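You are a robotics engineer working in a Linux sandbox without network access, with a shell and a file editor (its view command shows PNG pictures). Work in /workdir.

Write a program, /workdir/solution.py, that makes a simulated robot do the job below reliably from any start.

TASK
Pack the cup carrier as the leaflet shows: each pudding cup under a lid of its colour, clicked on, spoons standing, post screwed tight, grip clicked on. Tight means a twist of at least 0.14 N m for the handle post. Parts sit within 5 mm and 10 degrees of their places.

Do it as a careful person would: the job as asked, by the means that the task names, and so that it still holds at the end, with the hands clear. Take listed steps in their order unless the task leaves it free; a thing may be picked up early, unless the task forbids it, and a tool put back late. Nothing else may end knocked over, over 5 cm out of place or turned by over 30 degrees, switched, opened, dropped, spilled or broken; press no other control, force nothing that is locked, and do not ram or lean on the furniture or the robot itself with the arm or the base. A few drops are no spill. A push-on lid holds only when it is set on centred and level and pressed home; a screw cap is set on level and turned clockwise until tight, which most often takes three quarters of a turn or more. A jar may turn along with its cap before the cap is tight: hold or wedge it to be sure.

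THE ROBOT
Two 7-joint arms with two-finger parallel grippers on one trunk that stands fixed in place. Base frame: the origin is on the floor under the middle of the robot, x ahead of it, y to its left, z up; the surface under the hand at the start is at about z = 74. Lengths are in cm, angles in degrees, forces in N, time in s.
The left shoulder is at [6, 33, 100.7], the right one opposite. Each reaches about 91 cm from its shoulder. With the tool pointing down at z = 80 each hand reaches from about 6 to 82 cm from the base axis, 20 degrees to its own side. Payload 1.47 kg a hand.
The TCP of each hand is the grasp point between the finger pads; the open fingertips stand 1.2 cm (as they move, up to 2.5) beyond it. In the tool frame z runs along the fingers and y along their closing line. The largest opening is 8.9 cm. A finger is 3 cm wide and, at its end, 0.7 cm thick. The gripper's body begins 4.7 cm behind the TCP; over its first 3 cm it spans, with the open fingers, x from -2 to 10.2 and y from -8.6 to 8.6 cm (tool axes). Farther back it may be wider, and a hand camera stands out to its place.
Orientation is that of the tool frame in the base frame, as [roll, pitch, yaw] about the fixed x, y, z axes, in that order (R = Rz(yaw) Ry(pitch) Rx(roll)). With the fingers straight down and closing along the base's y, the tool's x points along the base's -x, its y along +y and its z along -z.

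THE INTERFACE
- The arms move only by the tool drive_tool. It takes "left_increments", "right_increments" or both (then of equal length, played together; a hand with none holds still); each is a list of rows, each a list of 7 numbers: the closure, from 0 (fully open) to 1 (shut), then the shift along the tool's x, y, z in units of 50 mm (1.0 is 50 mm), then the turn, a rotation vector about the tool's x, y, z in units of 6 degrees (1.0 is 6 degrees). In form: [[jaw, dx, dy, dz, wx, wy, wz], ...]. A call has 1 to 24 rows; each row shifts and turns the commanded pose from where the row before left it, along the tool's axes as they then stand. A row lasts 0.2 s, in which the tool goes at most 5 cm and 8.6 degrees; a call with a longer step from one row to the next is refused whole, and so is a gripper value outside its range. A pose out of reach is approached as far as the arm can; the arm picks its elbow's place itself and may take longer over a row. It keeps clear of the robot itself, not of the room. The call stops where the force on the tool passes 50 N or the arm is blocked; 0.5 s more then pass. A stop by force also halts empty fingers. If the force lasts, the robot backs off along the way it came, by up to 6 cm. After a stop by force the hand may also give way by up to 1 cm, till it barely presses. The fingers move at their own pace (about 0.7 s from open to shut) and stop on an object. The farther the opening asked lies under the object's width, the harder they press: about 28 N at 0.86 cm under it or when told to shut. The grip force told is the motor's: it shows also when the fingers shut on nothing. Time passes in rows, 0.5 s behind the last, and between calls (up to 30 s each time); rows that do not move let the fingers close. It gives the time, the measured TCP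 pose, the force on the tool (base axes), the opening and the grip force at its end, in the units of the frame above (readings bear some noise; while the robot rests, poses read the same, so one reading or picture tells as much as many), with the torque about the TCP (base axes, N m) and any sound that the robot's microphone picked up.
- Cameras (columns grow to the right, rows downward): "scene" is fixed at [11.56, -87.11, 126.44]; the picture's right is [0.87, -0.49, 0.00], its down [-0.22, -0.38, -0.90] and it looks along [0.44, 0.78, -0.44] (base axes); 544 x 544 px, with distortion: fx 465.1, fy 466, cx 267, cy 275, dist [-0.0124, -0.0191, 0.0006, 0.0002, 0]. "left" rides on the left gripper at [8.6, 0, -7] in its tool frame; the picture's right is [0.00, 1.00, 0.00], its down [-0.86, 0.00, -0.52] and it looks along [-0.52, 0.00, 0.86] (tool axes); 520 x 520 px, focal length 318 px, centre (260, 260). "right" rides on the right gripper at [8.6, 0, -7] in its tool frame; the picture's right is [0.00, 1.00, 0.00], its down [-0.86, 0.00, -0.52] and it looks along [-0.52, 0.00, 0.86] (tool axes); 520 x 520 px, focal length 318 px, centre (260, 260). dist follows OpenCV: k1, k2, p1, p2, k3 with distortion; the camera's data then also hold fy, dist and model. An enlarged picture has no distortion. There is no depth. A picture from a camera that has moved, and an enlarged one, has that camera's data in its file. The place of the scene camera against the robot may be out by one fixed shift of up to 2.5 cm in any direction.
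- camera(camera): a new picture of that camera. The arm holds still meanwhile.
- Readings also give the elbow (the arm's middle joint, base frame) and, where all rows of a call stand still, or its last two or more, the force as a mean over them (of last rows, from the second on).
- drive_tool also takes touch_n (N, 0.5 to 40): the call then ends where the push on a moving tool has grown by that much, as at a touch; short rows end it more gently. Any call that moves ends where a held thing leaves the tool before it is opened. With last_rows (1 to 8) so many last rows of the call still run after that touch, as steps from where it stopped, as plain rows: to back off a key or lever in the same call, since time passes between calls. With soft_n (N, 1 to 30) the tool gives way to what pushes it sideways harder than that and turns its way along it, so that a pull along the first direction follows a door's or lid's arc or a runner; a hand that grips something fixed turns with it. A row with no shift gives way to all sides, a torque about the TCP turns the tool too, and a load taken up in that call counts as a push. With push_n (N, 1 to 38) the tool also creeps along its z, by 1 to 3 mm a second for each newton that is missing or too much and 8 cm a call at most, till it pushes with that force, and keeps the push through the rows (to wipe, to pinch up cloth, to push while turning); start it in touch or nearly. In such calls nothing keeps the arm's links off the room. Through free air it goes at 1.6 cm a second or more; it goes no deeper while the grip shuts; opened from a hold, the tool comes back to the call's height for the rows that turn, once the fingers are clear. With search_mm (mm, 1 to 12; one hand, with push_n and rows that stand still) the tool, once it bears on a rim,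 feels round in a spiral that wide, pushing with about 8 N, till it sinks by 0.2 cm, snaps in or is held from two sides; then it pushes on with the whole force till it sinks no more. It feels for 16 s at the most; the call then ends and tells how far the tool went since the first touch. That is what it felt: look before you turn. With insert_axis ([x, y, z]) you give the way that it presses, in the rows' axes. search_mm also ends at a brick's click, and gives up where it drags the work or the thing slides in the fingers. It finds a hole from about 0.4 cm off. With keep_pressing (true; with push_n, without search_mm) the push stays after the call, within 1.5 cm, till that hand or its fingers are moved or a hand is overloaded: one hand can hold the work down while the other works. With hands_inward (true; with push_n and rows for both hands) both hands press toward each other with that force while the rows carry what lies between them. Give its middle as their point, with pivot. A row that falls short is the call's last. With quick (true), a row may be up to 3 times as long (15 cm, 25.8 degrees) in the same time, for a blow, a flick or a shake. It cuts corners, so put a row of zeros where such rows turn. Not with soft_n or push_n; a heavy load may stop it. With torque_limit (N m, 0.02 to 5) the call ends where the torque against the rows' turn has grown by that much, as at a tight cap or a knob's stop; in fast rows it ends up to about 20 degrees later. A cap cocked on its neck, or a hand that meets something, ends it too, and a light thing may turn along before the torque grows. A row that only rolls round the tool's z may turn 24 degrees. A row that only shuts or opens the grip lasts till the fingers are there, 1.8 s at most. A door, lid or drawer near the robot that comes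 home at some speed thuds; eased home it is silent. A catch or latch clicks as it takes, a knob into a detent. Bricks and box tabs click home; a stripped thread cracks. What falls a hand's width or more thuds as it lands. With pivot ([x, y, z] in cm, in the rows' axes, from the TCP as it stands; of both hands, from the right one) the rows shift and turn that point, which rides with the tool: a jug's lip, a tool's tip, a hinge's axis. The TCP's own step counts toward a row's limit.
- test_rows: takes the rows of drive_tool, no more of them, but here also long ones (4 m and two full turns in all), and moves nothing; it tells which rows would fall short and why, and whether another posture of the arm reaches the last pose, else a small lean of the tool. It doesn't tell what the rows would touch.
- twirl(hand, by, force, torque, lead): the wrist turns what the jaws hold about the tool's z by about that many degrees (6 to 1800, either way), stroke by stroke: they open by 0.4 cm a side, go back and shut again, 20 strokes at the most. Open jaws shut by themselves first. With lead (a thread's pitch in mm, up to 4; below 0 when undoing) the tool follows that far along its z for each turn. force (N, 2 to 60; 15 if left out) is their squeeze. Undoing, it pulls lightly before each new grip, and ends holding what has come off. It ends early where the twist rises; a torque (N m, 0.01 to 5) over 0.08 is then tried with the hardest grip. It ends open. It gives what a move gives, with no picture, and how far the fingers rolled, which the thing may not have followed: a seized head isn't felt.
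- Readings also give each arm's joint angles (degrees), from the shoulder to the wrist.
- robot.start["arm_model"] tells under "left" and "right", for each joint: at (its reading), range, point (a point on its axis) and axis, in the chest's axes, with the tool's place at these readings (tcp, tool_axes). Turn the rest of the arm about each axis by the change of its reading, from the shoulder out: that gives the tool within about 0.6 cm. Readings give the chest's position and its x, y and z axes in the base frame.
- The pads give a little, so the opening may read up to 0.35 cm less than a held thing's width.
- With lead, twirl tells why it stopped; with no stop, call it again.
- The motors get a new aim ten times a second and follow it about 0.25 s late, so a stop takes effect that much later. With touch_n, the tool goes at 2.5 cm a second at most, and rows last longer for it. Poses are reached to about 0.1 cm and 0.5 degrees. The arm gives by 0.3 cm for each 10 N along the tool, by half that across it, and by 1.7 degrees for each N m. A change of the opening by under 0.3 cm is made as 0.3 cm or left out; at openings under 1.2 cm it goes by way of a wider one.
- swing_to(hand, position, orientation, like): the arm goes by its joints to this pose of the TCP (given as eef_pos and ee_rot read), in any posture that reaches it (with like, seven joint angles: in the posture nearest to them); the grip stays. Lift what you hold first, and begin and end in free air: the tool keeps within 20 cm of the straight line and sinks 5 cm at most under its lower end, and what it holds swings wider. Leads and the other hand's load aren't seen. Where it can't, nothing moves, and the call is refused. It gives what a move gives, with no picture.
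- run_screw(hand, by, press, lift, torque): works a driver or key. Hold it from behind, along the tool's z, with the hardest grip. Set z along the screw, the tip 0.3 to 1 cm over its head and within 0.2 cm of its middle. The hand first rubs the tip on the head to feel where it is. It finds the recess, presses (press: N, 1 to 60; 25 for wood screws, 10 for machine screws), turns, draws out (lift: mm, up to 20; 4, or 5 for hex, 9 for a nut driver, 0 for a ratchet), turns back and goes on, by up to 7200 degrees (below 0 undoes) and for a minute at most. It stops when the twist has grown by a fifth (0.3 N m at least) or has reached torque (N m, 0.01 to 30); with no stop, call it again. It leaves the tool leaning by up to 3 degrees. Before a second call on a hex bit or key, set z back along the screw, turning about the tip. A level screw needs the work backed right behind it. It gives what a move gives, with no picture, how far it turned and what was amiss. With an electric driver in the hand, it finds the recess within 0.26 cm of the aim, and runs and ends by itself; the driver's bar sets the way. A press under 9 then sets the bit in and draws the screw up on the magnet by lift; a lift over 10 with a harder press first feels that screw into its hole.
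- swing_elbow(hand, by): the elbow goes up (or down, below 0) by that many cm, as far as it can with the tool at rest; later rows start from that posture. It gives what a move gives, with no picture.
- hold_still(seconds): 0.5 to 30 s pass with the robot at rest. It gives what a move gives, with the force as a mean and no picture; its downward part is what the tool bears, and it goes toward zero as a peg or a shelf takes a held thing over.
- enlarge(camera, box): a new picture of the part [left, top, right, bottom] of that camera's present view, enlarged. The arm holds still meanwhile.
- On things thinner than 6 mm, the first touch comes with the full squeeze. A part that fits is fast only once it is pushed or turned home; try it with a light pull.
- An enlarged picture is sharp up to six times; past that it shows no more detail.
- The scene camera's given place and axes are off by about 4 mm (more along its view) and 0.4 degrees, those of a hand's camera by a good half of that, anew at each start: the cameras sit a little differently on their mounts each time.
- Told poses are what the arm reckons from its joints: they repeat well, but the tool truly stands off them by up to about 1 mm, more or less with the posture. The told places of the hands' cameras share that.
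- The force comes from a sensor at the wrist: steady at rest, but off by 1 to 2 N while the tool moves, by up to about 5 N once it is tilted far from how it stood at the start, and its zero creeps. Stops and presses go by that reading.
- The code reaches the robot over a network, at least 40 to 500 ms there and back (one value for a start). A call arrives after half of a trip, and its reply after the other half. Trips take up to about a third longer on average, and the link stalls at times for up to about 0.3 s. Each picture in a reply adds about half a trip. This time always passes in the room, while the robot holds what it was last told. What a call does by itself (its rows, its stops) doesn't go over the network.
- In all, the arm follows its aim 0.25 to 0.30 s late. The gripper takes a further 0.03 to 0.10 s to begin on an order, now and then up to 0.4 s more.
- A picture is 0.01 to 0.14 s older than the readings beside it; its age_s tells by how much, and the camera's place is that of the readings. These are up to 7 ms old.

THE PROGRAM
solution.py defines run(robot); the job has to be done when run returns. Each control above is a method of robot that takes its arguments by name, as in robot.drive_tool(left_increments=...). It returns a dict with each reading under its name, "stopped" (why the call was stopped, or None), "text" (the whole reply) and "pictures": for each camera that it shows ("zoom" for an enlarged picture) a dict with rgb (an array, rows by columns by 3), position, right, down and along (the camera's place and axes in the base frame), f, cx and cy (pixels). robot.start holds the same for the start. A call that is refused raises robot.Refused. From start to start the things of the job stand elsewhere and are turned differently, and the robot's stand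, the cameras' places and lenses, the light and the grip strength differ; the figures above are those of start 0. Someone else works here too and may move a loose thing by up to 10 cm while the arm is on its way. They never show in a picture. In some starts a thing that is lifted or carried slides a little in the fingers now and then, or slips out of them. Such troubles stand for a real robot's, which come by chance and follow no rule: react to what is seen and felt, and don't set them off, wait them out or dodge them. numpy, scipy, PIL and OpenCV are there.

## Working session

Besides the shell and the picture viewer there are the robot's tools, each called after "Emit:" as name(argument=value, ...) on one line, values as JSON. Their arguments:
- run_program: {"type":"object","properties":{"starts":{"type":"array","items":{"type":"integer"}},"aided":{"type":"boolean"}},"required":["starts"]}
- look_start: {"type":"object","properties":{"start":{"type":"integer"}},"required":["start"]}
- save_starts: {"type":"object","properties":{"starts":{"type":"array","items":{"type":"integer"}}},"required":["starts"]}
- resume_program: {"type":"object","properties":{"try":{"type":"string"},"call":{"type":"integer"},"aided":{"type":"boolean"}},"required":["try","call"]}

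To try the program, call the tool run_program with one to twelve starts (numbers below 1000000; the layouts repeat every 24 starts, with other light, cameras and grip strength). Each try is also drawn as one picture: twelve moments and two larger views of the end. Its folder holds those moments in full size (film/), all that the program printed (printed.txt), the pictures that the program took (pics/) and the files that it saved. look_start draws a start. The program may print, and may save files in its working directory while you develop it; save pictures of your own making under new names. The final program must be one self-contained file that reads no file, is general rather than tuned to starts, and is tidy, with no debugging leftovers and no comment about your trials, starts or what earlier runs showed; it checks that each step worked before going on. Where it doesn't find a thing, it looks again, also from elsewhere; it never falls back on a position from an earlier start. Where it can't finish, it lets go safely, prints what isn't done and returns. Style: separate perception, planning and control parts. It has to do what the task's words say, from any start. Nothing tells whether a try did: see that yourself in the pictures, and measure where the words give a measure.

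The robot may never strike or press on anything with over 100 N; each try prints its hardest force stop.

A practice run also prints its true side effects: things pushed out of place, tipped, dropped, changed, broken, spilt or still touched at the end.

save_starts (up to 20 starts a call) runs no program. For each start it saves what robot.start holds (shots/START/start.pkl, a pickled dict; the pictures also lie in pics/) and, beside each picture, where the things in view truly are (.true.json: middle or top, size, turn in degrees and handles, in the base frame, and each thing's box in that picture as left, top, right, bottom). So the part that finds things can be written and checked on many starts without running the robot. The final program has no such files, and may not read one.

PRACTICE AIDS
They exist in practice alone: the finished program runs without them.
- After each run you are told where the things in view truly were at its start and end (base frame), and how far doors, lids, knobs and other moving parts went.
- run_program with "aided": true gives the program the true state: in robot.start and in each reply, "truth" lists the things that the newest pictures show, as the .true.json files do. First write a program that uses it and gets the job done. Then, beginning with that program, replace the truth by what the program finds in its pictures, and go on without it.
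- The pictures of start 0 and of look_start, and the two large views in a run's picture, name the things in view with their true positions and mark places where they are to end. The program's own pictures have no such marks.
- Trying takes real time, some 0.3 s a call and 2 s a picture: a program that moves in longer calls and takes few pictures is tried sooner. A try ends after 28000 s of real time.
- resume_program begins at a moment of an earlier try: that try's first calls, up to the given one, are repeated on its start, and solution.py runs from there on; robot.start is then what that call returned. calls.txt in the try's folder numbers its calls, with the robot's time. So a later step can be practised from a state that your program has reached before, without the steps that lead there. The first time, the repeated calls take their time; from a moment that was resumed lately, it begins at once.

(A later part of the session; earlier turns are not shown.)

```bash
            openings += [self.asked_opening if i == 0 and len(legs) > 1 else opening] * len(leg)
        self.drive(poses, openings)

    def move_to(self, goal, tolerance=0.3):
        """Goes straight to a pose, and again if the arm stays behind."""
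        for _ in range(3):
            self.drive(thinned(self.pose, self.arm.sweep(self.pose, goal, roll=self.roll), 2.0))
            miss = goal.p - self.pose.p
            if max(np.linalg.norm(flat(miss)), abs(miss[2]) / 3) < tolerance and self.pose.apart(goal)[1] < 0.7:
                return

    def feel_to(self, goal, force=3.0, step=0.3):
        """Goes slowly to a pose or a touch; gives how far from the pose it ended."""
        way = unit(goal.p - self.pose.p)
        count = math.ceil(self.pose.apart(goal)[0] / step)
        self.drive([goal.moved(-way * step * k) if k < count - 1 else self.pose.moved(way * 0.1)
                    for k in range(count - 1, -1, -1)] + [goal] * (count == 1), touch_n=force)
        return (goal.p - self.pose.p) @ way

    def set_opening(self, opening):
        self.drive([self.pose], [opening])

    def release(self):
        load, self.load = self.load, None
        load.part.pose = self.pose @ load.pose
        self.set_opening(load.grasp.opening)

    def push_down(self, force):
        """Pushes the load down by as far as the arm gives under this force; tells whether something clicked."""
        way = -Z - 0.24 * toward(self.arm.azimuth(self.pose))
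        depths = np.arange(0.2, 0.064 * force + 0.5, 0.2)
        self.drive([self.pose.moved(way * depth) for depth in depths], touch_n=force)
        clicked = "snap" in self.text
        if self.force[2] > 4:
            self.drive([self.pose.moved(-way * 0.055 * self.force[2])])
        return clicked or "snap" in self.text

    def press(self, force):
        """Presses on what the fingers touch; tells whether something clicked."""
        self.drive([self.pose] * 8, push_n=force, soft_n=4)
        return "snap" in self.text

    def twirl(self, angle, torque):
        """Screws in what the fingers hold and ends open; tells whether the twist reached the torque."""
        self.load = None
        self.read(self.robot.twirl(hand=self.side, by=angle, force=25, torque=torque, lead=1.0))
        self.asked_opening = min(MAX_OPENING, self.opening)
        return "rose to the torque" in self.text
E
cat > src/80_task.py <<'E'
# ======================================================================================
# Control: the job
# ======================================================================================

TABLE_GUESS = 74.0
TIGHTENING_TORQUE = 0.2  # N m; the job asks for 0.14
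MOST_TROUBLES, MOST_MOVES = 25, 90


class GiveUp(Exception):
    """The job cannot be finished."""


class Packer:
    def __init__(self, robot):
        self.hands = [Hand(robot, "left"), Hand(robot, "right")]  # the one at work comes first
        self.left, self.right = self.hands
        self.scene = Scene(upright((60.0, -8.0, TABLE_GUESS + BOARD_THICKNESS)))
        self.shunned = []  # hands and tool poses that have failed

    # ---------------------------------------------------------------- moving about

    def travel(self, hand, goal, opening=None):
        """Takes a hand to a pose, after the other one has made way."""
        if hand is not self.hands[0]:
            self.park(self.hands[0])
            self.hands.reverse()
        load, opening = hand.load, hand.asked_opening if opening is None else opening
        legs = plan_route(hand.arm, Obstacles(self.scene, load and load.part), hand.pose, hand.roll, goal,
                          load.grasp.width if load else opening, load)
        if legs is None:
            self.shunned.append((hand, goal))
            raise Trouble(f"there is no free way for the {hand.side} hand")
        hand.follow(legs, opening)

    def park(self, hand):
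        self.travel(hand, tool_pose((38.0, 45.0 * hand.arm.sign, self.scene.table_level + 30), 0.0))

    def look_down(self, hand, spot):
        """A view straight down on a spot, from well above everything."""
        tool = hand.camera.aimed(flat(spot) + self.scene.board_level * Z - 4 * X, 0.0, -31.0, 42.0)
        self.travel(hand, hand.arm.pulled_in(tool.moved(4 * X)), MAX_OPENING)
        return hand.look()

    def look_at(self, point, side, elevation, distance=20.0, hands=None):
        """A view of a point from about that side."""
        direction = toward(side) + math.tan(math.radians(elevation)) * Z
        found = plan_viewpoint(hands or self.hands, Obstacles(self.scene), point, direction, distance)
        if not found:
            return self.look_down(self.left if point[1] > 0 else self.right, point)
        self.travel(*found, MAX_OPENING)
        return found[0].look()

    # ---------------------------------------------------------------- getting to know the table

    def search_carrier(self, hand, spots):
        for spot in spots:
            view = self.look_down(hand, np.array(spot))
            if hand.load:
                view.hide(hand.load.part.shape, hand.pose @ hand.load.pose)
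            pose = find_carrier([view], self.scene.board_level, self.scene.things(hand.load and hand.load.part)[1:])
            if pose:
                return pose
        raise GiveUp("the carrier is nowhere to be seen")

    def feel_carrier_height(self, hand):
        """Sets the height of carrier and board by touching the rim of a ring."""
        rim = self.scene.carrier((RINGS[4][0] - 2.5, 0.0, RING_TOP))
        tool = backed(tool_pose(rim, self.scene.carrier.yaw), fingertip(0.0))
        self.travel(hand, tool.moved(4 * Z), 0.0)
        touched = hand.feel_to(tool.moved(-1.6 * Z), 2.5, 0.25) > 0.15
        rise = hand.pose.p[2] - tool.p[2]
        hand.move_to(tool.moved(5 * Z))
        if touched:
            self.scene.carrier = self.scene.board = self.scene.carrier.moved(rise * Z)
        return touched

    def overview(self, hand, rows=(3.0, -13.0), columns=(6.0, 22.0, 39.0)):
        """Views from above of this hand's side of the board."""
        spots = [self.scene.board((x, hand.arm.sign * y, 0.0))
                 for i, x in enumerate(rows) for y in columns[::-1 if i % 2 else 1]]
        return [self.look_down(hand, spot) for spot in spots]

    def get_bearings(self):
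        """Finds the carrier, learns the cameras on it, and takes in the board, the leaflet and the parts."""
        scene = self.scene
        spots = [(x, y, 0.0) for x in (60, 48, 70) for y in (-8, -26, 10)]
        for first in range(3):
            scene.carrier = scene.board = self.search_carrier(self.right, spots[first:] + spots[:first])
            if self.feel_carrier_height(self.right):
                break
        else:
            raise GiveUp("the carrier could not be felt where it was seen")
        views, slanted = [], []
        for hand in (self.right, self.left):
            ahead = bearing(scene.carrier.p - hand.arm.shoulder)
            slanted += [self.look_at(scene.carrier.p, ahead + twist, 62, 29, [hand]) for twist in (-115, 0, 115)]
            views += self.overview(hand)
        scene.carrier = scene.board = calibrate(slanted + views, scene.carrier)
        find_board(scene, views)
        self.read_leaflet(views)
        self.survey(views)
        scene.rack = [upright(spoon.pose.p) for spoon in scene.loose(SPOONS) if spoon.standing]
        scene.holders = scene.rack + [upright(post.pose.p) for post in scene.loose(POSTS) if post.standing]

    def read_leaflet(self, views):
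        scene = self.scene
        for y in (-15.0, 0.0, -28.0, 12.0):
            scene.leaflet = find_leaflet(scene, views)
            pattern = scene.leaflet and read_pattern(scene, views)
            if pattern and all(pattern.count(colour) == 2 for colour in FLAVOURS):
                scene.seats = seats_for(pattern)
                return
            views = views + [self.look_down(self.right, scene.board((8.0, y, 0.0)))]
        raise GiveUp("the leaflet could not be read")

    def survey(self, views=None):
        """Brings the scene up to date; takes closer looks at doubtful parts and wider ones for missing parts."""
        scene = self.scene
        if views is None:
            views = sum((self.overview(hand) for hand in list(self.hands)), [])
            self.locate_carrier(self.hands[0], views)
        known = list(scene.parts)
        update_parts(scene, views)
        if not scene.is_complete():
            views += sum((self.overview(hand, (14.0, -20.0), (0.0, 30.0, 52.0)) for hand in list(self.hands)), [])
            update_parts(scene, views)
        for part in [part for part in scene.parts if part not in known and is_doubtful(scene, part)]:
            hand = self.left if part.middle[1] > 0 else self.right
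            ahead = bearing(part.middle - hand.arm.shoulder)
            close = [self.look_at(part.middle, ahead + twist, 60) for twist in (-100, 100)]
            if part in scene.parts:
                scene.forget(part)
            find_parts(scene, close + views, near=part.middle)

    def locate_carrier(self, hand, views):
        scene = self.scene
        pose = track_carrier(scene, views, hand.load and hand.load.part)
        if pose is None:
            spots = [scene.carrier.p + shift for shift in (0, -8 * X, 10 * Y, -10 * Y, 6 * X)]
            pose = self.search_carrier(hand, spots)
            pose = pose.moved((scene.board_level - pose.p[2]) * Z)
        moved = pose.apart(scene.carrier)[0] > 1.0
        scene.move_carrier(pose)
        return not moved

    def face_label(self, cup):
        """Looks at a standing cup from where its label seems to be, until the label is in front of the camera."""
        for _ in range(4):
            view = self.look_at(cup.middle, cup.pose.yaw + 180, 42)
            if not track(self.scene, cup, [view]):
                raise Trouble(f"the {cup} is not where it was")
            read_label(self.scene, cup, [view])
            if abs(wrap(bearing(cup.middle - view.pose.p) - cup.pose.yaw)) < 30:
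                break
        cup.label_read = True

    # ---------------------------------------------------------------- moving a part

    def pick(self, move):
        """Takes hold of a part and lifts it; tells whether it was where the move was planned for."""
        part, hand, grasp, _ = move
        planned, standoff = part.pose, grasp.standoff(part.shape)
        self.travel(hand, backed(planned @ grasp.hold, standoff), grasp.opening)
        if not track(self.scene, part, [hand.look()]):
            raise Trouble(f"the {part} is not where it was")
        if np.greater(part.pose.apart(planned), (0.7, 8.0)).any():
            return False
        tool = (part.pose if not part.standing else upright(part.pose.p, part.pose.yaw)) @ grasp.hold
        tool = tool.moved(part.pose(grasp.hold.p) - tool.p)
        hand.move_to(backed(tool, standoff - 0.6), 0.1)
        short = hand.feel_to(tool, 4.0, 0.5)
        if short < 0.4:
            if hand.stopped:
                hand.drive([backed(hand.pose, 0.15)])
            hand.set_opening(0.0)
        if short >= 0.4 or abs(hand.opening - grasp.width) > 0.45:
            self.shunned.append((hand, tool))
            hand.set_opening(grasp.opening)
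            hand.move_to(backed(tool, standoff))
            raise Trouble(f"the fingers did not get round the {part}")
        held = grasp.hold.inverse().moved(hand.pose.inverse()(tool.p) * (1, 0, 1))
        hand.load = Load(part, held, grasp)
        hand.move_to(hand.pose.moved((part.kind.entry + 1.5) * Z), 0.5)
        return True

    def sight(self, hand, goal):
        """Sees the load and its seat in one picture; gives the pose for the part as it is now known."""
        scene, part = self.scene, hand.load.part
        for _ in range(3):
            pose = goal.pose if not goal.seat else self.goal_in_seat(goal)
            above = (pose @ hand.load.pose.inverse()).moved((goal.entry + 1.5) * Z)
            mark = pose(lathe((min(part.shape.radius, 2.6), goal.entry), (0.8, goal.entry), sides=12))
            self.travel(hand, plan_sighting(hand, Obstacles(scene, part), above, mark) or above)
            view = hand.look()
            hand.load = hand.load._replace(pose=locate_load(hand.load, view))
            view.hide(part.shape, hand.pose @ hand.load.pose)
            if not goal.seat:
                return pose
            if self.locate_carrier(hand, [view]):
                base = goal.seat.base and goal.seat.base.part
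                if base and not track(scene, base, [view], part):
                    raise Trouble(f"the {base} is not in its seat")
                return self.goal_in_seat(goal)
        raise Trouble("the carrier does not stay in its place")

    def goal_in_seat(self, goal):
        seat = self.scene.seat_pose(goal.seat)
        yaw = min(goal.seat.kind.turns, key=lambda yaw: abs(wrap(seat.yaw + yaw - goal.pose.yaw)))
        return seat @ upright((0, 0, 0), yaw)

    def lower(self, hand, goal):
        """Brings the load to its goal and lowers it until it bears."""
        part = hand.load.part
        leeway = {"post": 0.9, "grip": 0.5}.get(part.kind.name, 0.45) if goal.seat or goal.entry else 1.2
        for nudge in (0.0 * X, 0.0 * X, 0.2 * X, -0.2 * X, 0.2 * Y, -0.2 * Y):
            tool = (self.sight(hand, goal) @ hand.load.pose.inverse()).moved(nudge)
            self.travel(hand, tool.moved((goal.entry + 1.5) * Z))
            hand.move_to(tool.moved((goal.entry + 0.5) * Z), 0.05)
            hand.feel_to(tool.moved(-0.7 * Z))
            if hand.pose.p[2] - tool.p[2] < leeway:
                return
            hand.move_to(tool.moved((goal.entry + 1.5) * Z))
        self.shunned.append((hand, tool))
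        raise Trouble(f"the {part} does not go down into its place")

    def let_go(self, hand, goal):
        """Opens the fingers and draws them clear of the part."""
        part, _, grasp = hand.load
        hand.release()
        part.pose = comes_to_rest(self.scene, part.kind, upright(part.pose.p, part.pose.yaw).moved(
            (goal.pose.p[2] - part.pose.p[2]) * Z) if goal.pose.tilt < 1 else part.pose)
        part.standing = part.pose.tilt < 1
        return backed(hand.pose, grasp.standoff(part.shape))

    def put_aside(self, hand):
        """Sets the load down wherever there is room."""
        goal = plan_put_down(self.scene, hand, self.shunned)
        if goal is None:
            raise GiveUp(f"there is no room to put the {hand.load.part} down")
        self.lower(hand, goal)
        hand.move_to(self.let_go(hand, goal))

    def carry_out(self, move):
        part, hand, _, goal = move
        if not self.pick(move):
            return
        self.lower(hand, goal)
        seat = goal.seat
        clicked = bool(seat and seat.base) and hand.push_down(22.0)
        clear = self.let_go(hand, goal)
        if seat:
            self.scene.fill(seat, part)
            seat.tries += 1
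        tight = not seat or part.kind is not POSTS or self.tighten(hand, move.grasp)
        hand.move_to(clear)
        if not track(self.scene, part, [hand.look()]):
            raise Trouble(f"the {part} did not stay where it was put")
        if seat and not (tight and self.finish(part, clicked)):
            self.scene.unseat(part)

    # ---------------------------------------------------------------- making a part fast

    def tighten(self, hand, grasp):
        """Screws the post in until a second turn, too, meets the torque."""
        tight = any(hand.twirl(720, TIGHTENING_TORQUE) for _ in range(4)) and hand.twirl(60, TIGHTENING_TORQUE)
        hand.set_opening(grasp.opening)
        return tight

    def press_home(self, part):
        """Presses on a lid or the grip with shut fingers; tells whether it is home."""
        top = part.pose(part.shape.height * Z)
        found = plan_press(self.hands, Obstacles(self.scene), top)
        if not found:
            return False
        hand, tool = found
        self.travel(hand, tool.moved(2 * Z), 0.0)
        hand.feel_to(tool.moved(-0.8 * Z))
        clicked = hand.press(38.0)
        home = hand.pose.p[2] - tool.p[2] < 0.2
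        hand.move_to(tool.moved(3 * Z))
        return clicked or home

    def finish(self, part, clicked):
        """Does and checks what a part needs once it is in its seat; tells whether it sits as it should."""
        seat = part.seat
        if seat.base and not clicked and not self.press_home(part):
            return False
        if part.kind is CUPS:
            part.label_votes[:] *= 0.1
            self.face_label(part)
        wanted = self.scene.seat_pose(seat)
        turned = min(abs(wrap(part.pose.yaw - wanted.yaw - yaw)) for yaw in part.kind.turns)
        if part.kind.turns is not ANY_TURN and turned > 6 + 1.5 * seat.tries and seat.tries < 4:
            return False
        return np.linalg.norm(flat(part.pose.p - wanted.p)) < 0.5

    # ---------------------------------------------------------------- the whole

    def undone(self):
        return [seat for seat in self.scene.seats if not seat.part]

    def next_move(self):
        """The next move for the first step of the leaflet that is not done."""
        kind = self.undone()[0].kind
        for cup in self.scene.loose(CUPS):
            if cup.standing and not cup.label_read:
                self.face_label(cup)
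        parts = [part for part in self.scene.loose(kind) if any(seat.takes(part) for seat in self.undone())]
        move = plan_move(self.scene, self.hands, parts, self.shunned)
        if move is None:
            raise Trouble(f"no way is seen to bring the next {kind.name} to its seat")
        return move

    def recover(self):
        hand = self.hands[0]
        if hand.load:
            self.put_aside(hand)
        self.survey()

    def pack(self):
        self.get_bearings()
        troubles, upset = 0, False
        for _ in range(MOST_MOVES):
            try:
                if upset:
                    self.recover()
                upset = False
                if not self.undone():
                    self.check_carrier()
                    if not self.undone():
                        return
                self.carry_out(self.next_move())
            except Trouble as trouble:
                print(f"Looking again: {trouble}.")
                troubles, upset = troubles + 1, True
                if troubles > MOST_TROUBLES:
                    break
        raise GiveUp("too much went wrong")

    def check_carrier(self):
        """A last look at the packed carrier from two sides; what is not in its seat counts as undone."""
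        hand, middle = self.hands[0], self.scene.carrier.p + 5 * Z
        ahead = bearing(middle - hand.arm.shoulder)
        views = [self.look_at(middle, ahead + twist, 65, 32) for twist in (-90, 90)]
        self.locate_carrier(self.hands[0], views)
        drop_missing(self.scene, views)

    def withdraw(self):
        """Lets go of any load where it is safe and takes the hand away from the work."""
        hand = self.hands[0]
        for step in (self.put_aside,) * bool(hand.load) + (self.park,):
            try:
                step(hand)
            except (Trouble, GiveUp) as trouble:
                print(f"While withdrawing: {trouble}.")


def run(robot):
    packer = Packer(robot)
    try:
        packer.pack()
    except (GiveUp, Trouble, robot.Refused) as reason:
        left = "; ".join(map(str, packer.undone())) if packer.scene.seats else "all of it"
        print(f"Stopped: {reason}. Not done: {left}.")
    else:
        print("The carrier is packed.")
    packer.withdraw()
E
python3 - <<'E'
def edit(f,*pairs):
    s=open(f).read()
    for a,b in zip(pairs[::2],pairs[1::2]):
        assert a in s,a; s=s.replace(a,b,1)
    open(f,'w').write(s)
edit('src/50_scene.py',
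'def find_carrier(views, level):','def find_carrier(views, level, others=()):',
'evidence, found = Evidence(CARRIER_MODEL, views), []','evidence, found = Evidence(CARRIER_MODEL, views, others), []',
'''def find_parts(scene, views):
    """Adds to the scene the coloured parts that these views show and that it doesn't hold yet."""''','''def find_parts(scene, views, near=None):
    """Adds the coloured parts that these views show, anywhere or near a point, and that the scene doesn't hold."""''',
'''                    if (1.2 if colour == "teal" else 7.0) < area < 80 and scene.inside_board(spot) > -18:
''','''                    sought = scene.inside_board(spot) > -25 if near is None else np.linalg.norm(spot - near) < 7
                    if (1.2 if colour == "teal" else 7.0) < area < 80 and sought:
''',
'''def update_parts(scene, views):
    """Drops the parts that these views show to be gone, and adds those that they newly show."""
''','''def is_doubtful(scene, part):
    """Whether a part that was found from afar needs a closer look."""
    if part.kind is POSTS or part.kind is SPOONS and part.standing:
        return False
    return not part.standing or part.score < 0.75 or scene.inside_board(part.pose.p) < 1.0


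def drop_missing(scene, views):
    """Takes from the scene the parts that these views show to be gone."""
''',
'''            scene.forget(part)
    find_parts(scene, views)
''','''            scene.forget(part)


def update_parts(scene, views):
    drop_missing(scene, views)
    find_parts(scene, views)
''')
edit('src/61_moves.py',
'''    def comes_to_rest(self, pose):
        """The pose that the part takes when it is let go of in this one."""
        if self.part.kind is LIDS and 0.5 < pose.tilt < 60:
            return upright(flat(pose.p) + self.scene.board_level * Z)
        return pose

''','',
'''class MovePlanner:''','''def comes_to_rest(scene, kind, pose):
    """The pose that a part takes when it is let go of in this one."""
    if kind is LIDS and 1 <= pose.tilt < 60:
        return upright(flat(pose.p) + scene.board_level * Z)
    return pose


class MovePlanner:''',
'''                self.outlooks[key] = self.plan(self.comes_to_rest(goal.pose), stops - 1, limit) is not None
''','''                rest = comes_to_rest(self.scene, self.part.kind, goal.pose)
                self.outlooks[key] = self.plan(rest, stops - 1, limit) is not None
''',
'''def plan_press(''','''def plan_put_down(scene, hand, shunned):
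    """A goal at which a hand can be rid of its load, or None."""
    part, held, grasp = hand.load
    planner = MovePlanner(scene, [hand], part, shunned)
    goals = planner.standing_stops() + [goal._replace(cost=goal.cost + 4)
                                        for goal in planner.lying_stops(part.kind.rests[:1])]
    goals = [goal._replace(pose=goal.pose.moved(rise * Z), cost=goal.cost + 3 * rise)
             for goal in goals for rise in (0.0, 0.4, 1.0)]
    return planner.best_goal(hand, grasp._replace(hold=held.inverse()), goals, 50.0)[0]


def plan_press(''')
E
cat > debug.py <<'E'

# ---- development harness (not part of the final file)
import pickle as _pk, sys as _sys, time as _time, traceback as _tb, re as _re
np.set_printoptions(suppress=True,precision=2,linewidth=200)
class _Rec:
    def __init__(s,robot):
        s._r=robot; s.start=robot.start; s.Refused=robot.Refused; s.n=0; s.truth=None; s.clock=0
        s._f=None if getattr(robot,'replay',0) else open('calls.pkl','wb')
        if s._f: _pk.dump(robot.start,s._f)
    def __getattr__(s,name):
        def call(**k):
            r=getattr(s._r,name)(**k); s.n+=1
            if r.get('truth') and 'pictures' in r and r['pictures']: s.truth=r['truth']
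            s.clock=r.get('clock',s.clock)
            if s._f:
                q=dict(r)
                if q.get('pictures'): q['pictures']={c:{a:b for a,b in p.items() if a!='rgb'} for c,p in q['pictures'].items()}
                _pk.dump((name,k,q),s._f); s._f.flush()
            if name!='camera':
                t=[l for l in r['text'].split('\n') if l.startswith(('heard','stopped','fingers','row')) or 'reach' in l or 'short' in l]
                t=[l for l in t if 'as much as was asked' not in l]
                if t: _log('    !',' | '.join(t)[:230])
            return r
        return call
_G={}
def _log(*a):
    if 'f' in _G: print('%4d'%_G['r'].n,*a,file=_G['f'],flush=True)
def _true(part,pose):
    T=_G['r'].truth
    if not T: return ''
    m=pose(part.shape.middle); c=[t for t in T if t['name'].split()[-1]==part.kind.name]
    if not c: return ''
    t=min(c,key=lambda t:np.linalg.norm(m-t['centre']))
    if np.linalg.norm(m-t['centre'])>4: return ' [no truth]'
    return ' [err %s tilt %d yawerr %d]'%((m-t['centre']).round(2),t['tilt'],wrap(pose.yaw-t['yaw']-90))
def _P(part): return '%s%s t%.0f y%.0f s%.2f%s'%(part,part.middle.round(1),part.pose.tilt,part.pose.yaw,part.score,'' if part.standing else ' LYING')
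def _wrap(owner,name,after):
    f=owner[name] if isinstance(owner,dict) else getattr(owner,name)
    def g(*a,**k):
        t=_time.process_time(); pre=[getattr(x,'pose',None) for x in a]; r=f(*a,**k); after(r,_time.process_time()-t,pre,*a,**k); return r
    owner.__setitem__(name,g) if isinstance(owner,dict) else setattr(owner,name,g)
def _mv(m,t,pre,*a):
    if not m: return _log('PLAN none %.0fs'%t)
    a,b=m.part.pose@m.grasp.hold,m.goal.pose@m.grasp.hold; h=lambda T:'h%.0f l%.0f'%(heading_and_lean(T)[0],heading_and_lean(T)[1][1])
    _log('PLAN',_P(m.part),m.hand.side,'w%.1f/%.1f c%.1f'%m.grasp[1:],h(a),'->',m.goal.seat or 'stop %s t%.0f'%(m.goal.pose.p.round(0),m.goal.pose.tilt),h(b),'%.0fs clock %d'%(t,_G['r'].clock))
_g=globals()
_wrap(_g,'plan_move',_mv)
_wrap(_g,'track',lambda r,t,pre,sc,p,*a:_log('  track',_P(p),'moved',(p.pose.p-pre[1].p).round(2),'' if r else 'FAILED',_true(p,p.pose)))
def _ll(r,t,pre,load,view):
    e=Evidence(Model(load.part.shape,load.part.colour),[view]); c=load.part.shape.middle
    _log('  load shift',(r(c)-load.pose(c)).round(2),'rot',turn_of(r.R@load.pose.R.T).round(1),'s%.2f n%d'%e.match(view.tool@r,1.5),_true(load.part,view.tool@r))
_wrap(_g,'locate_load',_ll)
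_wrap(_g,'track_carrier',lambda r,t,pre,sc,v,h=None:_log('  carrier',*((r.p.round(2),'y%.1f'%r.yaw,'s%.2f n%d'%Evidence(CARRIER_MODEL,v,sc.things(h)[1:]).match(r,1.5)) if r else ('LOST',))))
_wrap(_g,'calibrate',lambda r,t,pre,v,c:_log('calibrated',r.p,'y%.1f'%r.yaw,*[(c.correction.p.round(2),turn_of(c.correction.R).round(2)) for c in dict.fromkeys(x.camera for x in v)]))
_wrap(_g,'read_label',lambda r,t,pre,sc,c,v:len(v)==1 and _log('  label y%.0f'%c.pose.yaw,_true(c,c.pose)))
_wrap(Hand,'feel_to',lambda r,t,pre,h,g,*a:_log('  feel short %.2f lateral'%r,(h.pose.p-g.p)[:2].round(2),'F',h.force))
def _sv(r,t,pre,s,*a):
    sc=s.scene; _log('SURVEY',[sum(p.kind is K for p in sc.parts) for K in STEPS],'seated',sum(bool(p.seat) for p in sc.parts),'%.0fs'%t,'; '.join(_P(p) for p in sc.parts if not p.seat and (not p.standing or p.kind is GRIPS)))
_wrap(Packer,'survey',_sv)
_wrap(Packer,'press_home',lambda r,t,pre,s,p:_log('  press_home',r))
_wrap(Packer,'finish',lambda r,t,pre,s,p,c:_log('  finish',r,'off',(p.pose.p-s.scene.seat_pose(p.seat).p).round(2)))
_wrap(Scene,'forget',lambda r,t,pre,s,p:_log('  forget',_P(p)))
_init=Packer.__init__
def _i(s,robot): _G['packer']=s; _init(s,robot)
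Packer.__init__=_i
_run=run
def run(robot,log='log.txt'):
    _G['r']=_Rec(robot); _G['f']=open(log,'w'); out=_sys.stdout; t=_time.time()
    class Tee:
        def write(s,x):
            if x.strip(): _log('PRINT',x.strip())
            if x.startswith(('Stopped','The carrier','While')): out.write(x[:200]+'\n')
        def flush(s): pass
    _sys.stdout=Tee()
    try: _run(_G['r'])
    except Exception:
        _log('CRASH',_tb.format_exc()); out.write('crash '+_tb.format_exc()[-200:])
        if getattr(robot,'replay',0): raise
    finally:
        _sys.stdout=out; _log('END clock',_G['r'].clock,'real %.0f cpu %.0f'%(_time.time()-t,_time.process_time()))
E
cat > build.sh <<'E'
#!/bin/bash
# build.sh [final]
cd /workdir; python3 - "$1" <<'P'
import glob,sys
s='\n\n\n'.join(open(f).read().strip('\n') for f in sorted(glob.glob('dev/src/*.py')))+'\n'
if sys.argv[1]!='final': s+=open('dev/debug.py').read()
open('solution.py','w').write(s); compile(s,'solution.py','exec')
P
E
chmod +x build.sh; ./build.sh; python3 -m pyflakes ../solution.py 2>&1 | head; cp lib.py lib_v1.py
cat > lib.py <<'E'
import glob,sys,pickle,time,os
sys.path.insert(0,'/workdir/dev')
from mont import mont
for _f in sorted(glob.glob('/workdir/dev/src/*.py')): exec(compile(open(_f).read(),_f,'exec'))
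np.set_printoptions(suppress=True,precision=2,linewidth=170)
from tools import loadpic
def draw(view,items,scale=2,crop=None,free=False):
    im=cv2.resize(view.raw[:,:,::-1],None,fx=scale,fy=scale,interpolation=cv2.INTER_CUBIC)
    if free:
        cs,_=cv2.findContours(cv2.resize(view.free.astype('u1'),None,fx=scale,fy=scale,interpolation=0),1,1); cv2.drawContours(im,cs,-1,(255,128,0),1)
    for m,p in items:
        if (p.p-view.pose.p)@view.pose.axis<3: continue
        for u,v in view.project(p(m.edges(p,view)[0])):
            if abs(u)+abs(v)<3000: cv2.circle(im,(int(((u+.5)*scale-.5)*16),int(((v+.5)*scale-.5)*16)),11,(0,255,0) if m.tint!='teal' else (0,0,255),-1,16,4)
    if crop is not None:
        P,r=crop; u,v=(view.project(P)*scale).astype(int); r=int(r*scale); im=cv2.copyMakeBorder(im,r,r,r,r,0); u=np.clip(u,0,int(520*scale));v=np.clip(v,0,int(520*scale)); im=im[v:v+2*r,u:u+2*r]
    return im
class FakeRobot:
    class Refused(Exception): pass
    def __init__(s,k): s.start=pickle.load(open('/workdir/shots/%d/start.pkl'%k,'rb'))
E
cat > tp.py <<'E'
"""offline planner test on the true layouts"""
from lib import *
import json
def layout(k):
    T={}
    for f in glob.glob(f'/workdir/shots/{k}/pics/*.true.json'):
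        for t in json.load(open(f))['things']: T[(t['name'],tuple(np.round(t['centre'],0)))]=t
    T=list(T.values()); sp=np.array([t['centre'] for t in T if 'spoon' in t['name']])
    C=np.array([sp[0,0]-9,sp[:,1].min()-15.5,75.6]); sc=Scene(upright(C)); sc.board_low[:2]=-17.4,-39.9; sc.board_high[:2]=15.35,39.9
    sc.leaflet=Pose(C+(20,-3,-1.1),turn(29.5*Y)); sc.seats=seats_for('brown yellow pink yellow pink brown'.split())
    for t in T:
        col,*_,n=t['name'].split(); K=dict(cup=CUPS,lid=LIDS,spoon=SPOONS)[n]; c=np.array(t['centre']); R=turn((t['yaw']+90)*Z)
        if t['tilt']>3:
            l=c-C; out=max([(l[0]-15.35,X),(-17.4-l[0],-X),(l[1]-39.9,Y),(-39.9-l[1],-Y)],key=lambda p:p[0])[1]
            R=turn(cross(Z,out)*t['tilt'])@R
        p=Part(K,col,Pose(c-R@K.shape.middle,R),t['tilt']<=3)
        if p.standing: p.pose.p[2]=75.6
        else: p.pose.p[2]+=74-K.shape.lowest(p.pose)
        sc.parts.append(p)
    sc.parts.append(Part(POSTS,None,upright(C+(9,-20,0)),True))
    g=Part(GRIPS,'black',Pose(C+(19,-33,-.35),turn(15*Z)@turn(90*Y)),False) if k in(4,10,13) else Part(GRIPS,'black',upright(C+(0,-31.5,0),30),True)
    if not any(contact(g,p) for p in sc.parts): sc.parts.append(g)
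    sc.rack=[upright(s.pose.p) for s in sc.loose(SPOONS)]; sc.holders=sc.rack+[upright(C+(9,-20,0))]
    return sc
for k in map(int,sys.argv[1:]):
    sc=layout(k); P=Packer(FakeRobot(k)); out=[]; T0=time.time(); n=0
    for K in STEPS:
        for it in range(14):
            parts=[p for p in sc.loose(K) if any(s.takes(p) and (not s.base or s.base.part) for s in sc.seats)]
            if K is LIDS:
                for s in sc.seats:
                    if s.kind is CUPS and not s.part: p=Part(CUPS,s.colour,sc.seat_pose(s),True); sc.parts.append(p); sc.fill(s,p)
                parts=sc.loose(K)
            if not parts: break
            t=time.time(); m=plan_move(sc,P.hands,parts,[]); t=time.time()-t; n+=1
            if not m: out.append('FAIL %s %s %.0fs'%(K.name,[(p.middle.round(),round(p.pose.tilt)) for p in parts],t)); [sc.forget(p) for p in parts]; break
            a,b=m.part.pose@m.grasp.hold,m.goal.pose@m.grasp.hold; la,lb=(heading_and_lean(x)[1][1] for x in (a,b))
            ob=Obstacles(sc,m.part); ld=Load(m.part,m.grasp.hold.inverse(),m.grasp)
            r=plan_route(m.hand.arm,ob,a.moved((K.entry+1.5)*Z),None,b.moved((m.goal.entry+1.5)*Z),m.grasp.width,ld)
            r2=plan_route(m.hand.arm,Obstacles(sc),tool_pose((38,45*m.hand.arm.sign,104),0),None,backed(a,m.grasp.standoff(K.shape)),m.grasp.opening,None)
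            if not m.goal.seat or max(abs(la),abs(lb))>20 or t>5 or not r or not r2: out.append('%s%s%s %d/%d%s%s%s'%(m.hand.side[0].upper(),K.name,'' if m.goal.seat else '>stop',la,lb,' %.0fs'%t if t>5 else '','' if r else ' NOROUTE','' if r2 else ' NOAPPROACH'))
            if m.hand is not P.hands[0]: P.hands.reverse()
            m.part.pose=comes_to_rest(sc,K,m.goal.pose); m.part.standing=m.part.pose.tilt<1
            if m.goal.seat: sc.fill(m.goal.seat,m.part)
    print(k,'%d moves %.0fs'%(n,time.time()-T0),', '.join(out),flush=True)
E
timeout 560 python3 tp.py 0 1 13
```

```text
python3.13: No module named pyflakes
0 18 moves 5s Lspoon 23/23
1 20 moves 18s Lcup>stop -29/-29, Lcup>stop 17/-66, Lspoon 23/23, Lspoon -23/-23, Lspoon -23/-23
13 22 moves 14s Lcup>stop 17/-66, Lcup>stop -17/-17, Lcup>stop 18/-66, Rlid -4/-35, Rgrip>stop -17/-17, Rgrip 30/-59
```

```bash
cd /workdir/dev; (timeout 1500 python3 tp.py 2 3 4 5 6 7 8 9 10 11 12 14 15 16 17 18 19 20 21 22 23 > tp.out 2>&1 &)
```

```text
(no output)
```

Emit:
run_program(starts=[0], aided=true)

```text
start 0: the program ran to its end; ended at 2991 s after 1549 calls; force stops 0; side effects: none; picture: runs/014_start0/film.png
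truly, at the start (base frame, cm): yellow pudding cup middle [49.9, 9.4, 78.1], turned -87.0 degrees; teal sundae spoon middle [70.0, 29.0, 81.1], turned -90.0 degrees; pink pudding cup middle [60.7, 13.2, 78.1], turned -120.0 degrees; teal sundae spoon middle [70.0, 24.7, 81.1], turned -90.0 degrees; brown pudding cup middle [44.0, 18.1, 78.1], turned -85.0 degrees; teal sundae spoon middle [70.0, 20.4, 81.1], turned -90.0 degrees; brown pudding cup middle [74.9, 30.6, 78.1], turned 15.0 degrees; teal sundae spoon middle [70.0, 16.1, 81.1], turned -90.0 degrees; yellow pudding cup middle [58.9, 24.3, 78.1], turned 56.0 degrees; teal sundae spoon middle [70.0, 11.8, 81.1], turned -90.0 degrees; pink pudding cup middle [45.0, -4.3, 78.1], turned 88.0 degrees; teal sundae spoon middle [70.0, 7.5, 81.1], turned -90.0 degrees; yellow cup lid middle [58.5, -26.5, 76.4], turned -90.0 degrees; pink cup lid middle [44.4, -35.7, 76.4], turned -67.0 degrees; brown cup lid middle [76.3, -42.4, 76.4], turned 27.0 degrees; brown cup lid middle [56.6, -48.6, 76.1], turned -178.0 degrees
truly, at the end (base frame, cm): yellow pudding cup middle [65.7, -7.9, 78.9], turned -69.0 degrees; teal sundae spoon middle [53.8, -4.0, 81.9], turned -72.0 degrees; pink pudding cup middle [56.7, -7.9, 78.9], turned -82.0 degrees; teal sundae spoon middle [53.8, -12.0, 81.9], turned -95.0 degrees; brown pudding cup middle [65.6, 0.1, 78.9], turned -106.0 degrees; teal sundae spoon middle [68.5, -11.9, 81.9], turned -93.0 degrees; brown pudding cup middle [56.6, -15.9, 78.9], turned -57.0 degrees; teal sundae spoon middle [61.0, 4.6, 82.0], turned -88.0 degrees; yellow pudding cup middle [56.6, 0.0, 78.9], turned -103.0 degrees; teal sundae spoon middle [68.5, -3.9, 81.9], turned -99.0 degrees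; pink pudding cup middle [65.7, -16.0, 78.9], turned -70.0 degrees; teal sundae spoon middle [61.1, -20.1, 81.9], turned -90.0 degrees; yellow cup lid middle [56.6, 0.0, 81.6], turned -90.0 degrees; pink cup lid middle [65.7, -16.0, 81.6], turned -67.0 degrees; brown cup lid middle [65.6, 0.1, 81.6], turned 28.0 degrees; brown cup lid middle [56.6, -15.9, 81.6], turned -28.0 degrees
Stopped: too much went wrong. Not done: grip at [0.0, 0.0].
```

```bash
cd /workdir; cat dev/tp.out | cut -c1-260; wc -l runs/014_start0/log.txt; head -48 runs/014_start0/log.txt | cut -c1-200; grep -c PRINT runs/014_start0/log.txt; tail -1 runs/014_start0/log.txt
```

```text
2 18 moves 5s 
3 20 moves 15s Lcup>stop 11/-72, FAIL cup [(array([85., 22., 76.]), 84)] 1s, Rlid>stop -18/-18, Lspoon 36/36, Lspoon -29/-29
4 20 moves 13s Lcup>stop 0/0, Lspoon 23/23, Rgrip>stop -11/-11, Lgrip 30/-59
5 20 moves 9s Lcup>stop -11/-11, Lcup>stop 11/-72
6 20 moves 24s Lcup>stop -35/-35, Lcup>stop 17/-66 8s, Lcup -17/-17 5s, Lspoon 36/36, Lspoon -29/-29
7 19 moves 10s Lcup>stop -17/-17, Lcup>stop 17/-66
8 18 moves 13s Lspoon -36/-36, Lspoon -29/-29
9 18 moves 10s Lspoon -36/-36, Lspoon -29/-29
10 21 moves 24s Lcup>stop -29/-29 6s, Lcup>stop 11/-72, Llid -20/5, Lspoon 23/23, Lspoon -23/-23, Lspoon -23/-23, Rgrip>stop -29/-29, Lgrip 30/-59
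11 18 moves 7s Lcup>stop -60/23, Lspoon -36/-36, Lspoon -29/-29
12 19 moves 7s Lcup>stop 5/-78
14 19 moves 8s Lcup>stop 0/0
15 19 moves 16s Lcup>stop -35/-35, Lcup>stop 18/-66
16 20 moves 12s Lcup>stop -17/-17, Rcup>stop 5/-78, Rlid -1/29, Lspoon 23/23
17 19 moves 5s Lcup>stop -5/-90
18 18 moves 7s Lspoon 23/23
19 19 moves 8s Lcup>stop 5/-78
20 18 moves 6s 
21 18 moves 5s 
22 18 moves 7s 
23 21 moves 16s Lcup>stop -59/23, Lcup>stop -11/-11 6s, Lcup>stop 23/-60
648 runs/014_start0/log.txt
   7   feel short 1.94 lateral [ 0.05 -0.02] F [0.3 0.1 0.9]
  47 calibrated [61.04 -8.   75.58] y0.1 (array([ 0.06,  0.27, -0.35]), array([-0.1 , -0.69, -0.2 ])) (array([0.12, 0.03, 0.24]), array([-0.01,  0.1 ,  0.11]))
  47   forget grip[21.5 20.4 79.5] t22 y-2 s0.63 LYING
  47   forget grip[21.2 12.5 79.1] t22 y2 s0.63 LYING
  47   forget grip[ 21.7 -13.9  79.8] t24 y1 s0.63 LYING
  47   forget grip[77.8 -5.8 75.6] t25 y180 s0.62 LYING
  47   forget grip[21.1 -0.1 78.9] t23 y-1 s0.60 LYING
  47   forget grip[ 36.2 -66.9  75.5] t0 y106 s0.53
  53   forget pink lid[ 44.5 -35.7  76.4] t0 y0 s0.95
  59   forget pink lid[ 67.1 -48.4  76.2] t34 y0 s1.00 LYING
  63   forget brown cup[44.  18.2 78.1] t0 y18 s0.98
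  69   forget brown lid[ 56.7 -48.6  76. ] t34 y-63 s0.98 LYING
  75   forget brown lid[ 76.4 -42.3  76.4] t0 y-0 s1.00
  80   forget grip[ 20.7 -33.7  78.6] t41 y3 s0.72 LYING
  80 SURVEY [6, 6, 6, 1, 0] seated 0 42s pink lid[ 67.1 -48.5  76.2] t34 y-0 s1.00 LYING; brown lid[ 56.7 -48.6  76. ] t34 y0 s0.98 LYING
  83   track pink cup[60.7 13.3 78.1] t0 y-24 s0.98 moved [-0.02  0.01  0.  ]   [err [ 0.04  0.07 -0.01] tilt 0 yawerr 5]
  83   label y-38  [err [ 0.04  0.07 -0.01] tilt 0 yawerr -8]
  85   track pink cup[45.  -4.2 78.1] t0 y168 s0.96 moved [0.   0.08 0.  ]   [err [ 0.05  0.09 -0.01] tilt 0 yawerr -9]
  85   label y168  [err [ 0.05  0.09 -0.01] tilt 0 yawerr -9]
  87   track yellow cup[59.  24.4 78.1] t0 y138 s0.99 moved [0.01 0.05 0.  ]   [err [ 0.06  0.09 -0.01] tilt 0 yawerr -8]
  87   label y138  [err [ 0.06  0.09 -0.01] tilt 0 yawerr -8]
  89   track yellow cup[50.   9.5 78.1] t0 y6 s0.96 moved [0.02 0.05 0.  ]   [err [ 0.05  0.08 -0.01] tilt 0 yawerr 3]
  89   label y10  [err [ 0.05  0.08 -0.01] tilt 0 yawerr 7]
  91   track brown cup[74.9 30.7 78.1] t0 y90 s0.99 moved [ 0.03  0.03 -0.  ]   [err [ 0.05  0.09 -0.01] tilt 0 yawerr -14]
  91   label y90  [err [ 0.05  0.09 -0.01] tilt 0 yawerr -14]
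  93   track brown cup[44.  18.2 78.1] t0 y18 s0.97 moved [-0.02  0.09 -0.  ]   [err [ 0.03  0.08 -0.01] tilt 0 yawerr 13]
  93   label y20  [err [ 0.03  0.08 -0.01] tilt 0 yawerr 15]
  93 PLAN pink cup[60.7 13.3 78.1] t0 y-38 s0.98 left w5.1/6.8 c0.0 h-135 l0 -> pink cup at [-4.5, 0.0] h-97 l0 0s clock 248
  95   track pink cup[60.8 13.3 78.1] t0 y-38 s0.98 moved [0.02 0.01 0.  ]   [err [ 0.05  0.08 -0.01] tilt 0 yawerr -8]
  97   feel short 0.04 lateral [0.07 0.  ] F [-0.1  0.4  0.4]
 101   load shift [ 0.1  -0.04 -0.05] rot [ 0.   0.1 -0. ] s0.96 n94  [err [0.02 0.05 0.05] tilt 0 yawerr -7]
 101   carrier [61.06 -7.95 75.55] y0.0 s0.92 n289
 106   feel short 0.78 lateral [0.06 0.03] F [0.2 0.2 0. ]
 109   track pink cup[56.6 -7.8 78.9] t0 y0 s0.99 moved [ 0.03  0.09 -0.  ]   [err [ 0.03  0.08 -0.01] tilt 0 yawerr -7]
 111   track pink cup[56.6 -7.8 78.9] t0 y0 s0.99 moved [-0.02 -0.02  0.  ]   [err [ 0.01  0.06 -0.01] tilt 0 yawerr -7]
 111   label y0  [err [ 0.01  0.06 -0.01] tilt 0 yawerr -7]
 111   finish True off [0.05 0.1  0.03]
 111 PLAN pink cup[45.  -4.2 78.1] t0 y168 s0.96 right w5.1/6.8 c0.0 h60 l0 -> pink cup at [4.5, -8.0] h-108 l0 0s clock 274
 115   track pink cup[45.1 -4.3 78.1] t0 y168 s0.98 moved [ 0.04 -0.12  0.  ]   [err [ 0.08 -0.03 -0.01] tilt 0 yawerr -9]
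 117   feel short -0.03 lateral [ 0.03 -0.03] F [ 0.4 -0.2 -0.1]
 122   load shift [ 0.02 -0.11 -0.06] rot [ 0.6  0.  -0.2] s0.96 n96  [err [ 0.01 -0.    0.06] tilt 0 yawerr -8]
 122   carrier [61.05 -7.99 75.54] y-0.1 s0.86 n167
 127   feel short 0.80 lateral [ 0.   -0.04] F [ 0.7 -0.3 -0.3]
 130   track pink cup[ 65.6 -16.   78.9] t0 y-0 s1.00 moved [0.02 0.07 0.  ]   [err [ 0.09  0.02 -0.04] tilt 0 yawerr -9]
 133   track pink cup[ 65.7 -16.1  78.9] t0 y-0 s1.00 moved [ 0.1  -0.08  0.  ]   [err [ 0.19 -0.06 -0.04] tilt 0 yawerr -9]
 133   label y-10  [err [ 0.19 -0.06 -0.04] tilt 0 yawerr -19]
 133   finish False off [ 0.15 -0.07  0.01]
 133 PLAN pink cup[ 65.7 -16.1  78.9] t0 y-10 s1.00 right w5.1/6.8 c0.0 h0 l0 -> pink cup at [4.5, -8.0] h10 l0 0s clock 317
27
1549 END clock 2990.8 real 2974 cpu 410
```

```bash
cd /workdir; ls -l --time-style=full-iso runs/008_*/data.pkl | awk '{print $7,$9}' | cut -c1-8,19- | sort | tr '\n' ' '; echo; grep -n "PLAN\|PRINT\|SURVEY\|  !\|press_home" runs/014_start0/log.txt | cut -d: -f2- | awk 'NR>2' | sed 's/ s[01]\.[0-9]*//; s/w[0-9.]*\/[0-9.]* //' | cut -c1-170 | head -62
```

```text
03:47:34 runs/008_start12/data.pkl 03:47:35 runs/008_start2/data.pkl 03:47:35 runs/008_start7/data.pkl 03:47:40 runs/008_start13/data.pkl 03:47:49 runs/008_start6/data.pkl 03:47:54 runs/008_start3/data.pkl 03:47:54 runs/008_start4/data.pkl 03:47:55 runs/008_start10/data.pkl 03:48:08 runs/008_start1/data.pkl 03:48:10 runs/008_start0/data.pkl 03:48:10 runs/008_start5/data.pkl 03:48:11 runs/008_start8/data.pkl 
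 111 PLAN pink cup[45.  -4.2 78.1] t0 y168 right c0.0 h60 l0 -> pink cup at [4.5, -8.0] h-108 l0 0s clock 274
 133 PLAN pink cup[ 65.7 -16.1  78.9] t0 y-10 right c0.0 h0 l0 -> pink cup at [4.5, -8.0] h10 l0 0s clock 317
 152 PLAN yellow cup[59.  24.4 78.1] t0 y138 left c0.0 h45 l0 -> yellow cup at [-4.5, 8.0] h-93 l0 0s clock 347
 172 PLAN yellow cup[56.5  0.  78.9] t0 y10 left c0.0 h45 l0 -> yellow cup at [-4.5, 8.0] h35 l0 0s clock 382
 192 PLAN yellow cup[56.6  0.1 78.8] t0 y12 left c0.0 h45 l0 -> yellow cup at [-4.5, 8.0] h33 l0 0s clock 415
 212 PLAN yellow cup[50.   9.5 78.1] t0 y10 right c0.0 h90 l0 -> yellow cup at [4.5, 0.0] h80 l0 0s clock 447
 230 PLAN yellow cup[65.6 -7.9 78.9] t0 y-12 right c0.0 h75 l0 -> yellow cup at [4.5, 0.0] h87 l0 0s clock 480
 250 PLAN yellow cup[65.6 -7.9 78.9] t0 y-10 right c0.0 h75 l0 -> yellow cup at [4.5, 0.0] h85 l0 0s clock 506
 268 PLAN brown cup[74.9 30.7 78.1] t0 y90 left c0.3 h-0 l0 -> brown cup at [4.5, 8.0] h-90 l0 0s clock 532
 286 PLAN brown cup[65.5 -0.  78.9] t0 y10 right c0.0 h90 l0 -> brown cup at [-4.5, -8.0] h80 l0 0s clock 564
 306 PLAN brown cup[ 56.6 -16.   78.9] t0 y-10 right c0.0 h75 l0 -> brown cup at [-4.5, -8.0] h85 l0 0s clock 598
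 322 PLAN brown cup[ 56.6 -16.1  78.8] t0 y-12 right c0.0 h75 l0 -> brown cup at [-4.5, -8.0] h87 l0 0s clock 622
 338 PLAN brown cup[ 56.7 -16.   78.8] t0 y-12 right c0.0 h75 l0 -> brown cup at [-4.5, -8.0] h87 l0 0s clock 645
 357 PLAN brown cup[44.  18.2 78.1] t0 y20 right c0.0 h120 l0 -> brown cup at [4.5, 8.0] h100 l0 0s clock 671
 374 PLAN yellow lid[ 46.7 -14.8  76.4] t0 y-0 right c0.0 h0 l0 -> yellow lid at [4.5, 0.0] h0 l0 0s clock 696
 388     ! heard: snap
 391 PLAN yellow lid[ 58.6 -26.5  76.4] t0 y-0 right c0.0 h45 l0 -> yellow lid at [-4.5, 8.0] h45 l0 0s clock 722
 405     ! heard: snap
 409 PLAN pink lid[ 44.5 -35.7  76.4] t0 y0 right c0.0 h45 l0 -> pink lid at [4.5, -8.0] h45 l0 0s clock 747
 422     ! heard: snap
 426 PLAN brown lid[ 76.4 -42.3  76.4] t0 y0 right c0.0 h75 l0 -> brown lid at [4.5, 8.0] h75 l0 0s clock 771
 438     ! heard: snap
 442 PLAN pink lid[ 67.1 -48.5  76.2] t34 y-0 LYING right c0.0 h-89 l22 -> pink lid at [-4.5, 0.0] h45 l-12 1s clock 796
 445 PLAN pink lid[ 66.9 -48.3  76.1] t26 y-1 LYING right c0.0 h-122 l11 -> pink lid at [-4.5, 0.0] h42 l-12 1s clock 805
 460     ! heard: snap
 464 PLAN brown lid[ 56.7 -48.6  76. ] t34 y0 LYING right c0.0 h-90 l22 -> brown lid at [-4.5, -8.0] h30 l-12 1s clock 835
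 467 PLAN brown lid[ 56.5 -48.4  76. ] t25 y-1 LYING right c0.0 h58 l-10 -> brown lid at [-4.5, -8.0] h-63 l12 1s clock 843
 470 PLAN brown lid[ 56.6 -48.7  75.9] t33 y-0 LYING right c0.0 h-90 l21 -> brown lid at [-4.5, -8.0] h30 l-12 1s clock 851
 473 PLAN brown lid[ 56.6 -48.4  76. ] t25 y-0 LYING right c0.0 h-122 l10 -> brown lid at [-4.5, -8.0] h27 l-12 1s clock 860
 490     ! heard: snap
 494 PLAN spoon[70.  16.1 81.1] t2 y4 left c0.0 h-86 l0 -> spoon at [-7.29, -4.0] h-90 l0 0s clock 891
 497 PLAN spoon[70.  16.3 81.1] t1 y-9 left c0.0 h81 l-1 -> spoon at [0.0, 12.2] h90 l0 0s clock 899
 521 PLAN spoon[70.  20.5 81.1] t2 y26 left c0.0 h-64 l-0 -> spoon at [-7.29, -4.0] h-90 l0 0s clock 933
 523 PLAN spoon[69.9 20.6 81.1] t2 y1 left c0.0 h-89 l2 -> spoon at [-7.29, -4.0] h-90 l0 0s clock 939
 567 PLAN spoon[ 53.8 -11.7  81.9] t3 y5 right c0.0 h95 l-2 -> spoon at [7.29, -4.0] h90 l0 0s clock 993
 583 PLAN spoon[70.  24.7 81.1] t2 y3 left c0.0 h-87 l-0 -> spoon at [-7.29, -4.0] h-90 l0 0s clock 1021
 586 PLAN spoon[70.1 25.2 81.1] t2 y-8 left c0.0 h-98 l-2 -> spoon at [-7.29, -4.0] h-90 l0 0s clock 1030
 628 PLAN spoon[ 53.8 -12.4  81.9] t4 y11 right c0.0 h101 l-4 -> spoon at [0.0, -12.2] h90 l0 0s clock 1082
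 677 PRINT Looking again: the spoon does not go down into its place.
 714 SURVEY [6, 6, 6, 1, 0] seated 14 16s 
 714 PLAN spoon[ 61.1 -20.3  81.8] t0 y30 right c0.0 h120 l0 -> spoon at [-7.29, -4.0] h90 l0 0s clock 1210
 731 PLAN spoon[69.9 28.8 81.1] t2 y3 left c0.0 h-87 l-2 -> spoon at [-7.29, 4.0] h-90 l0 0s clock 1240
 757 PLAN spoon[70.  11.8 81.1] t2 y2 left c0.0 h92 l12 -> spoon at [7.29, 4.0] h90 l12 0s clock 1278
 760 PLAN spoon[70.  12.  81.1] t1 y15 left c0.0 h-75 l-13 -> spoon at [7.29, 4.0] h-90 l-12 0s clock 1285
 763 PLAN spoon[70.  12.  81.1] t2 y-0 left c0.0 h90 l10 -> spoon at [7.29, 4.0] h90 l12 0s clock 1293
 781 PLAN spoon[70.   7.5 81.1] t0 y4 right c0.6 h4 l-18 -> spoon at [0.0, -12.2] h-0 l-18 0s clock 1323
 798 PLAN post[ 70.1 -27.9  81.4] t0 y0 right c0.0 h0 l0 -> post at [0.0, 0.0] h0 l0 0s clock 1350
 820     ! fingers rolled: 720.0
 821     ! fingers rolled: 720.0
 822     ! fingers rolled: 10.0 | stopped: the twist at the wrist rose to the torque asked for
 823     ! fingers rolled: 1.0 | stopped: the twist at the wrist rose to the torque asked for
 826 PLAN none 0s
 826 PRINT Looking again: no way is seen to bring the next grip to its seat.
 857 SURVEY [6, 6, 6, 1, 0] seated 19 14s 
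 857 PLAN none 0s
 857 PRINT Looking again: no way is seen to bring the next grip to its seat.
 886 SURVEY [6, 6, 6, 1, 0] seated 19 13s 
 886 PLAN none 0s
 886 PRINT Looking again: no way is seen to bring the next grip to its seat.
 915 SURVEY [6, 6, 6, 1, 0] seated 19 13s 
 915 PLAN none 0s
 915 PRINT Looking again: no way is seen to bring the next grip to its seat.
```

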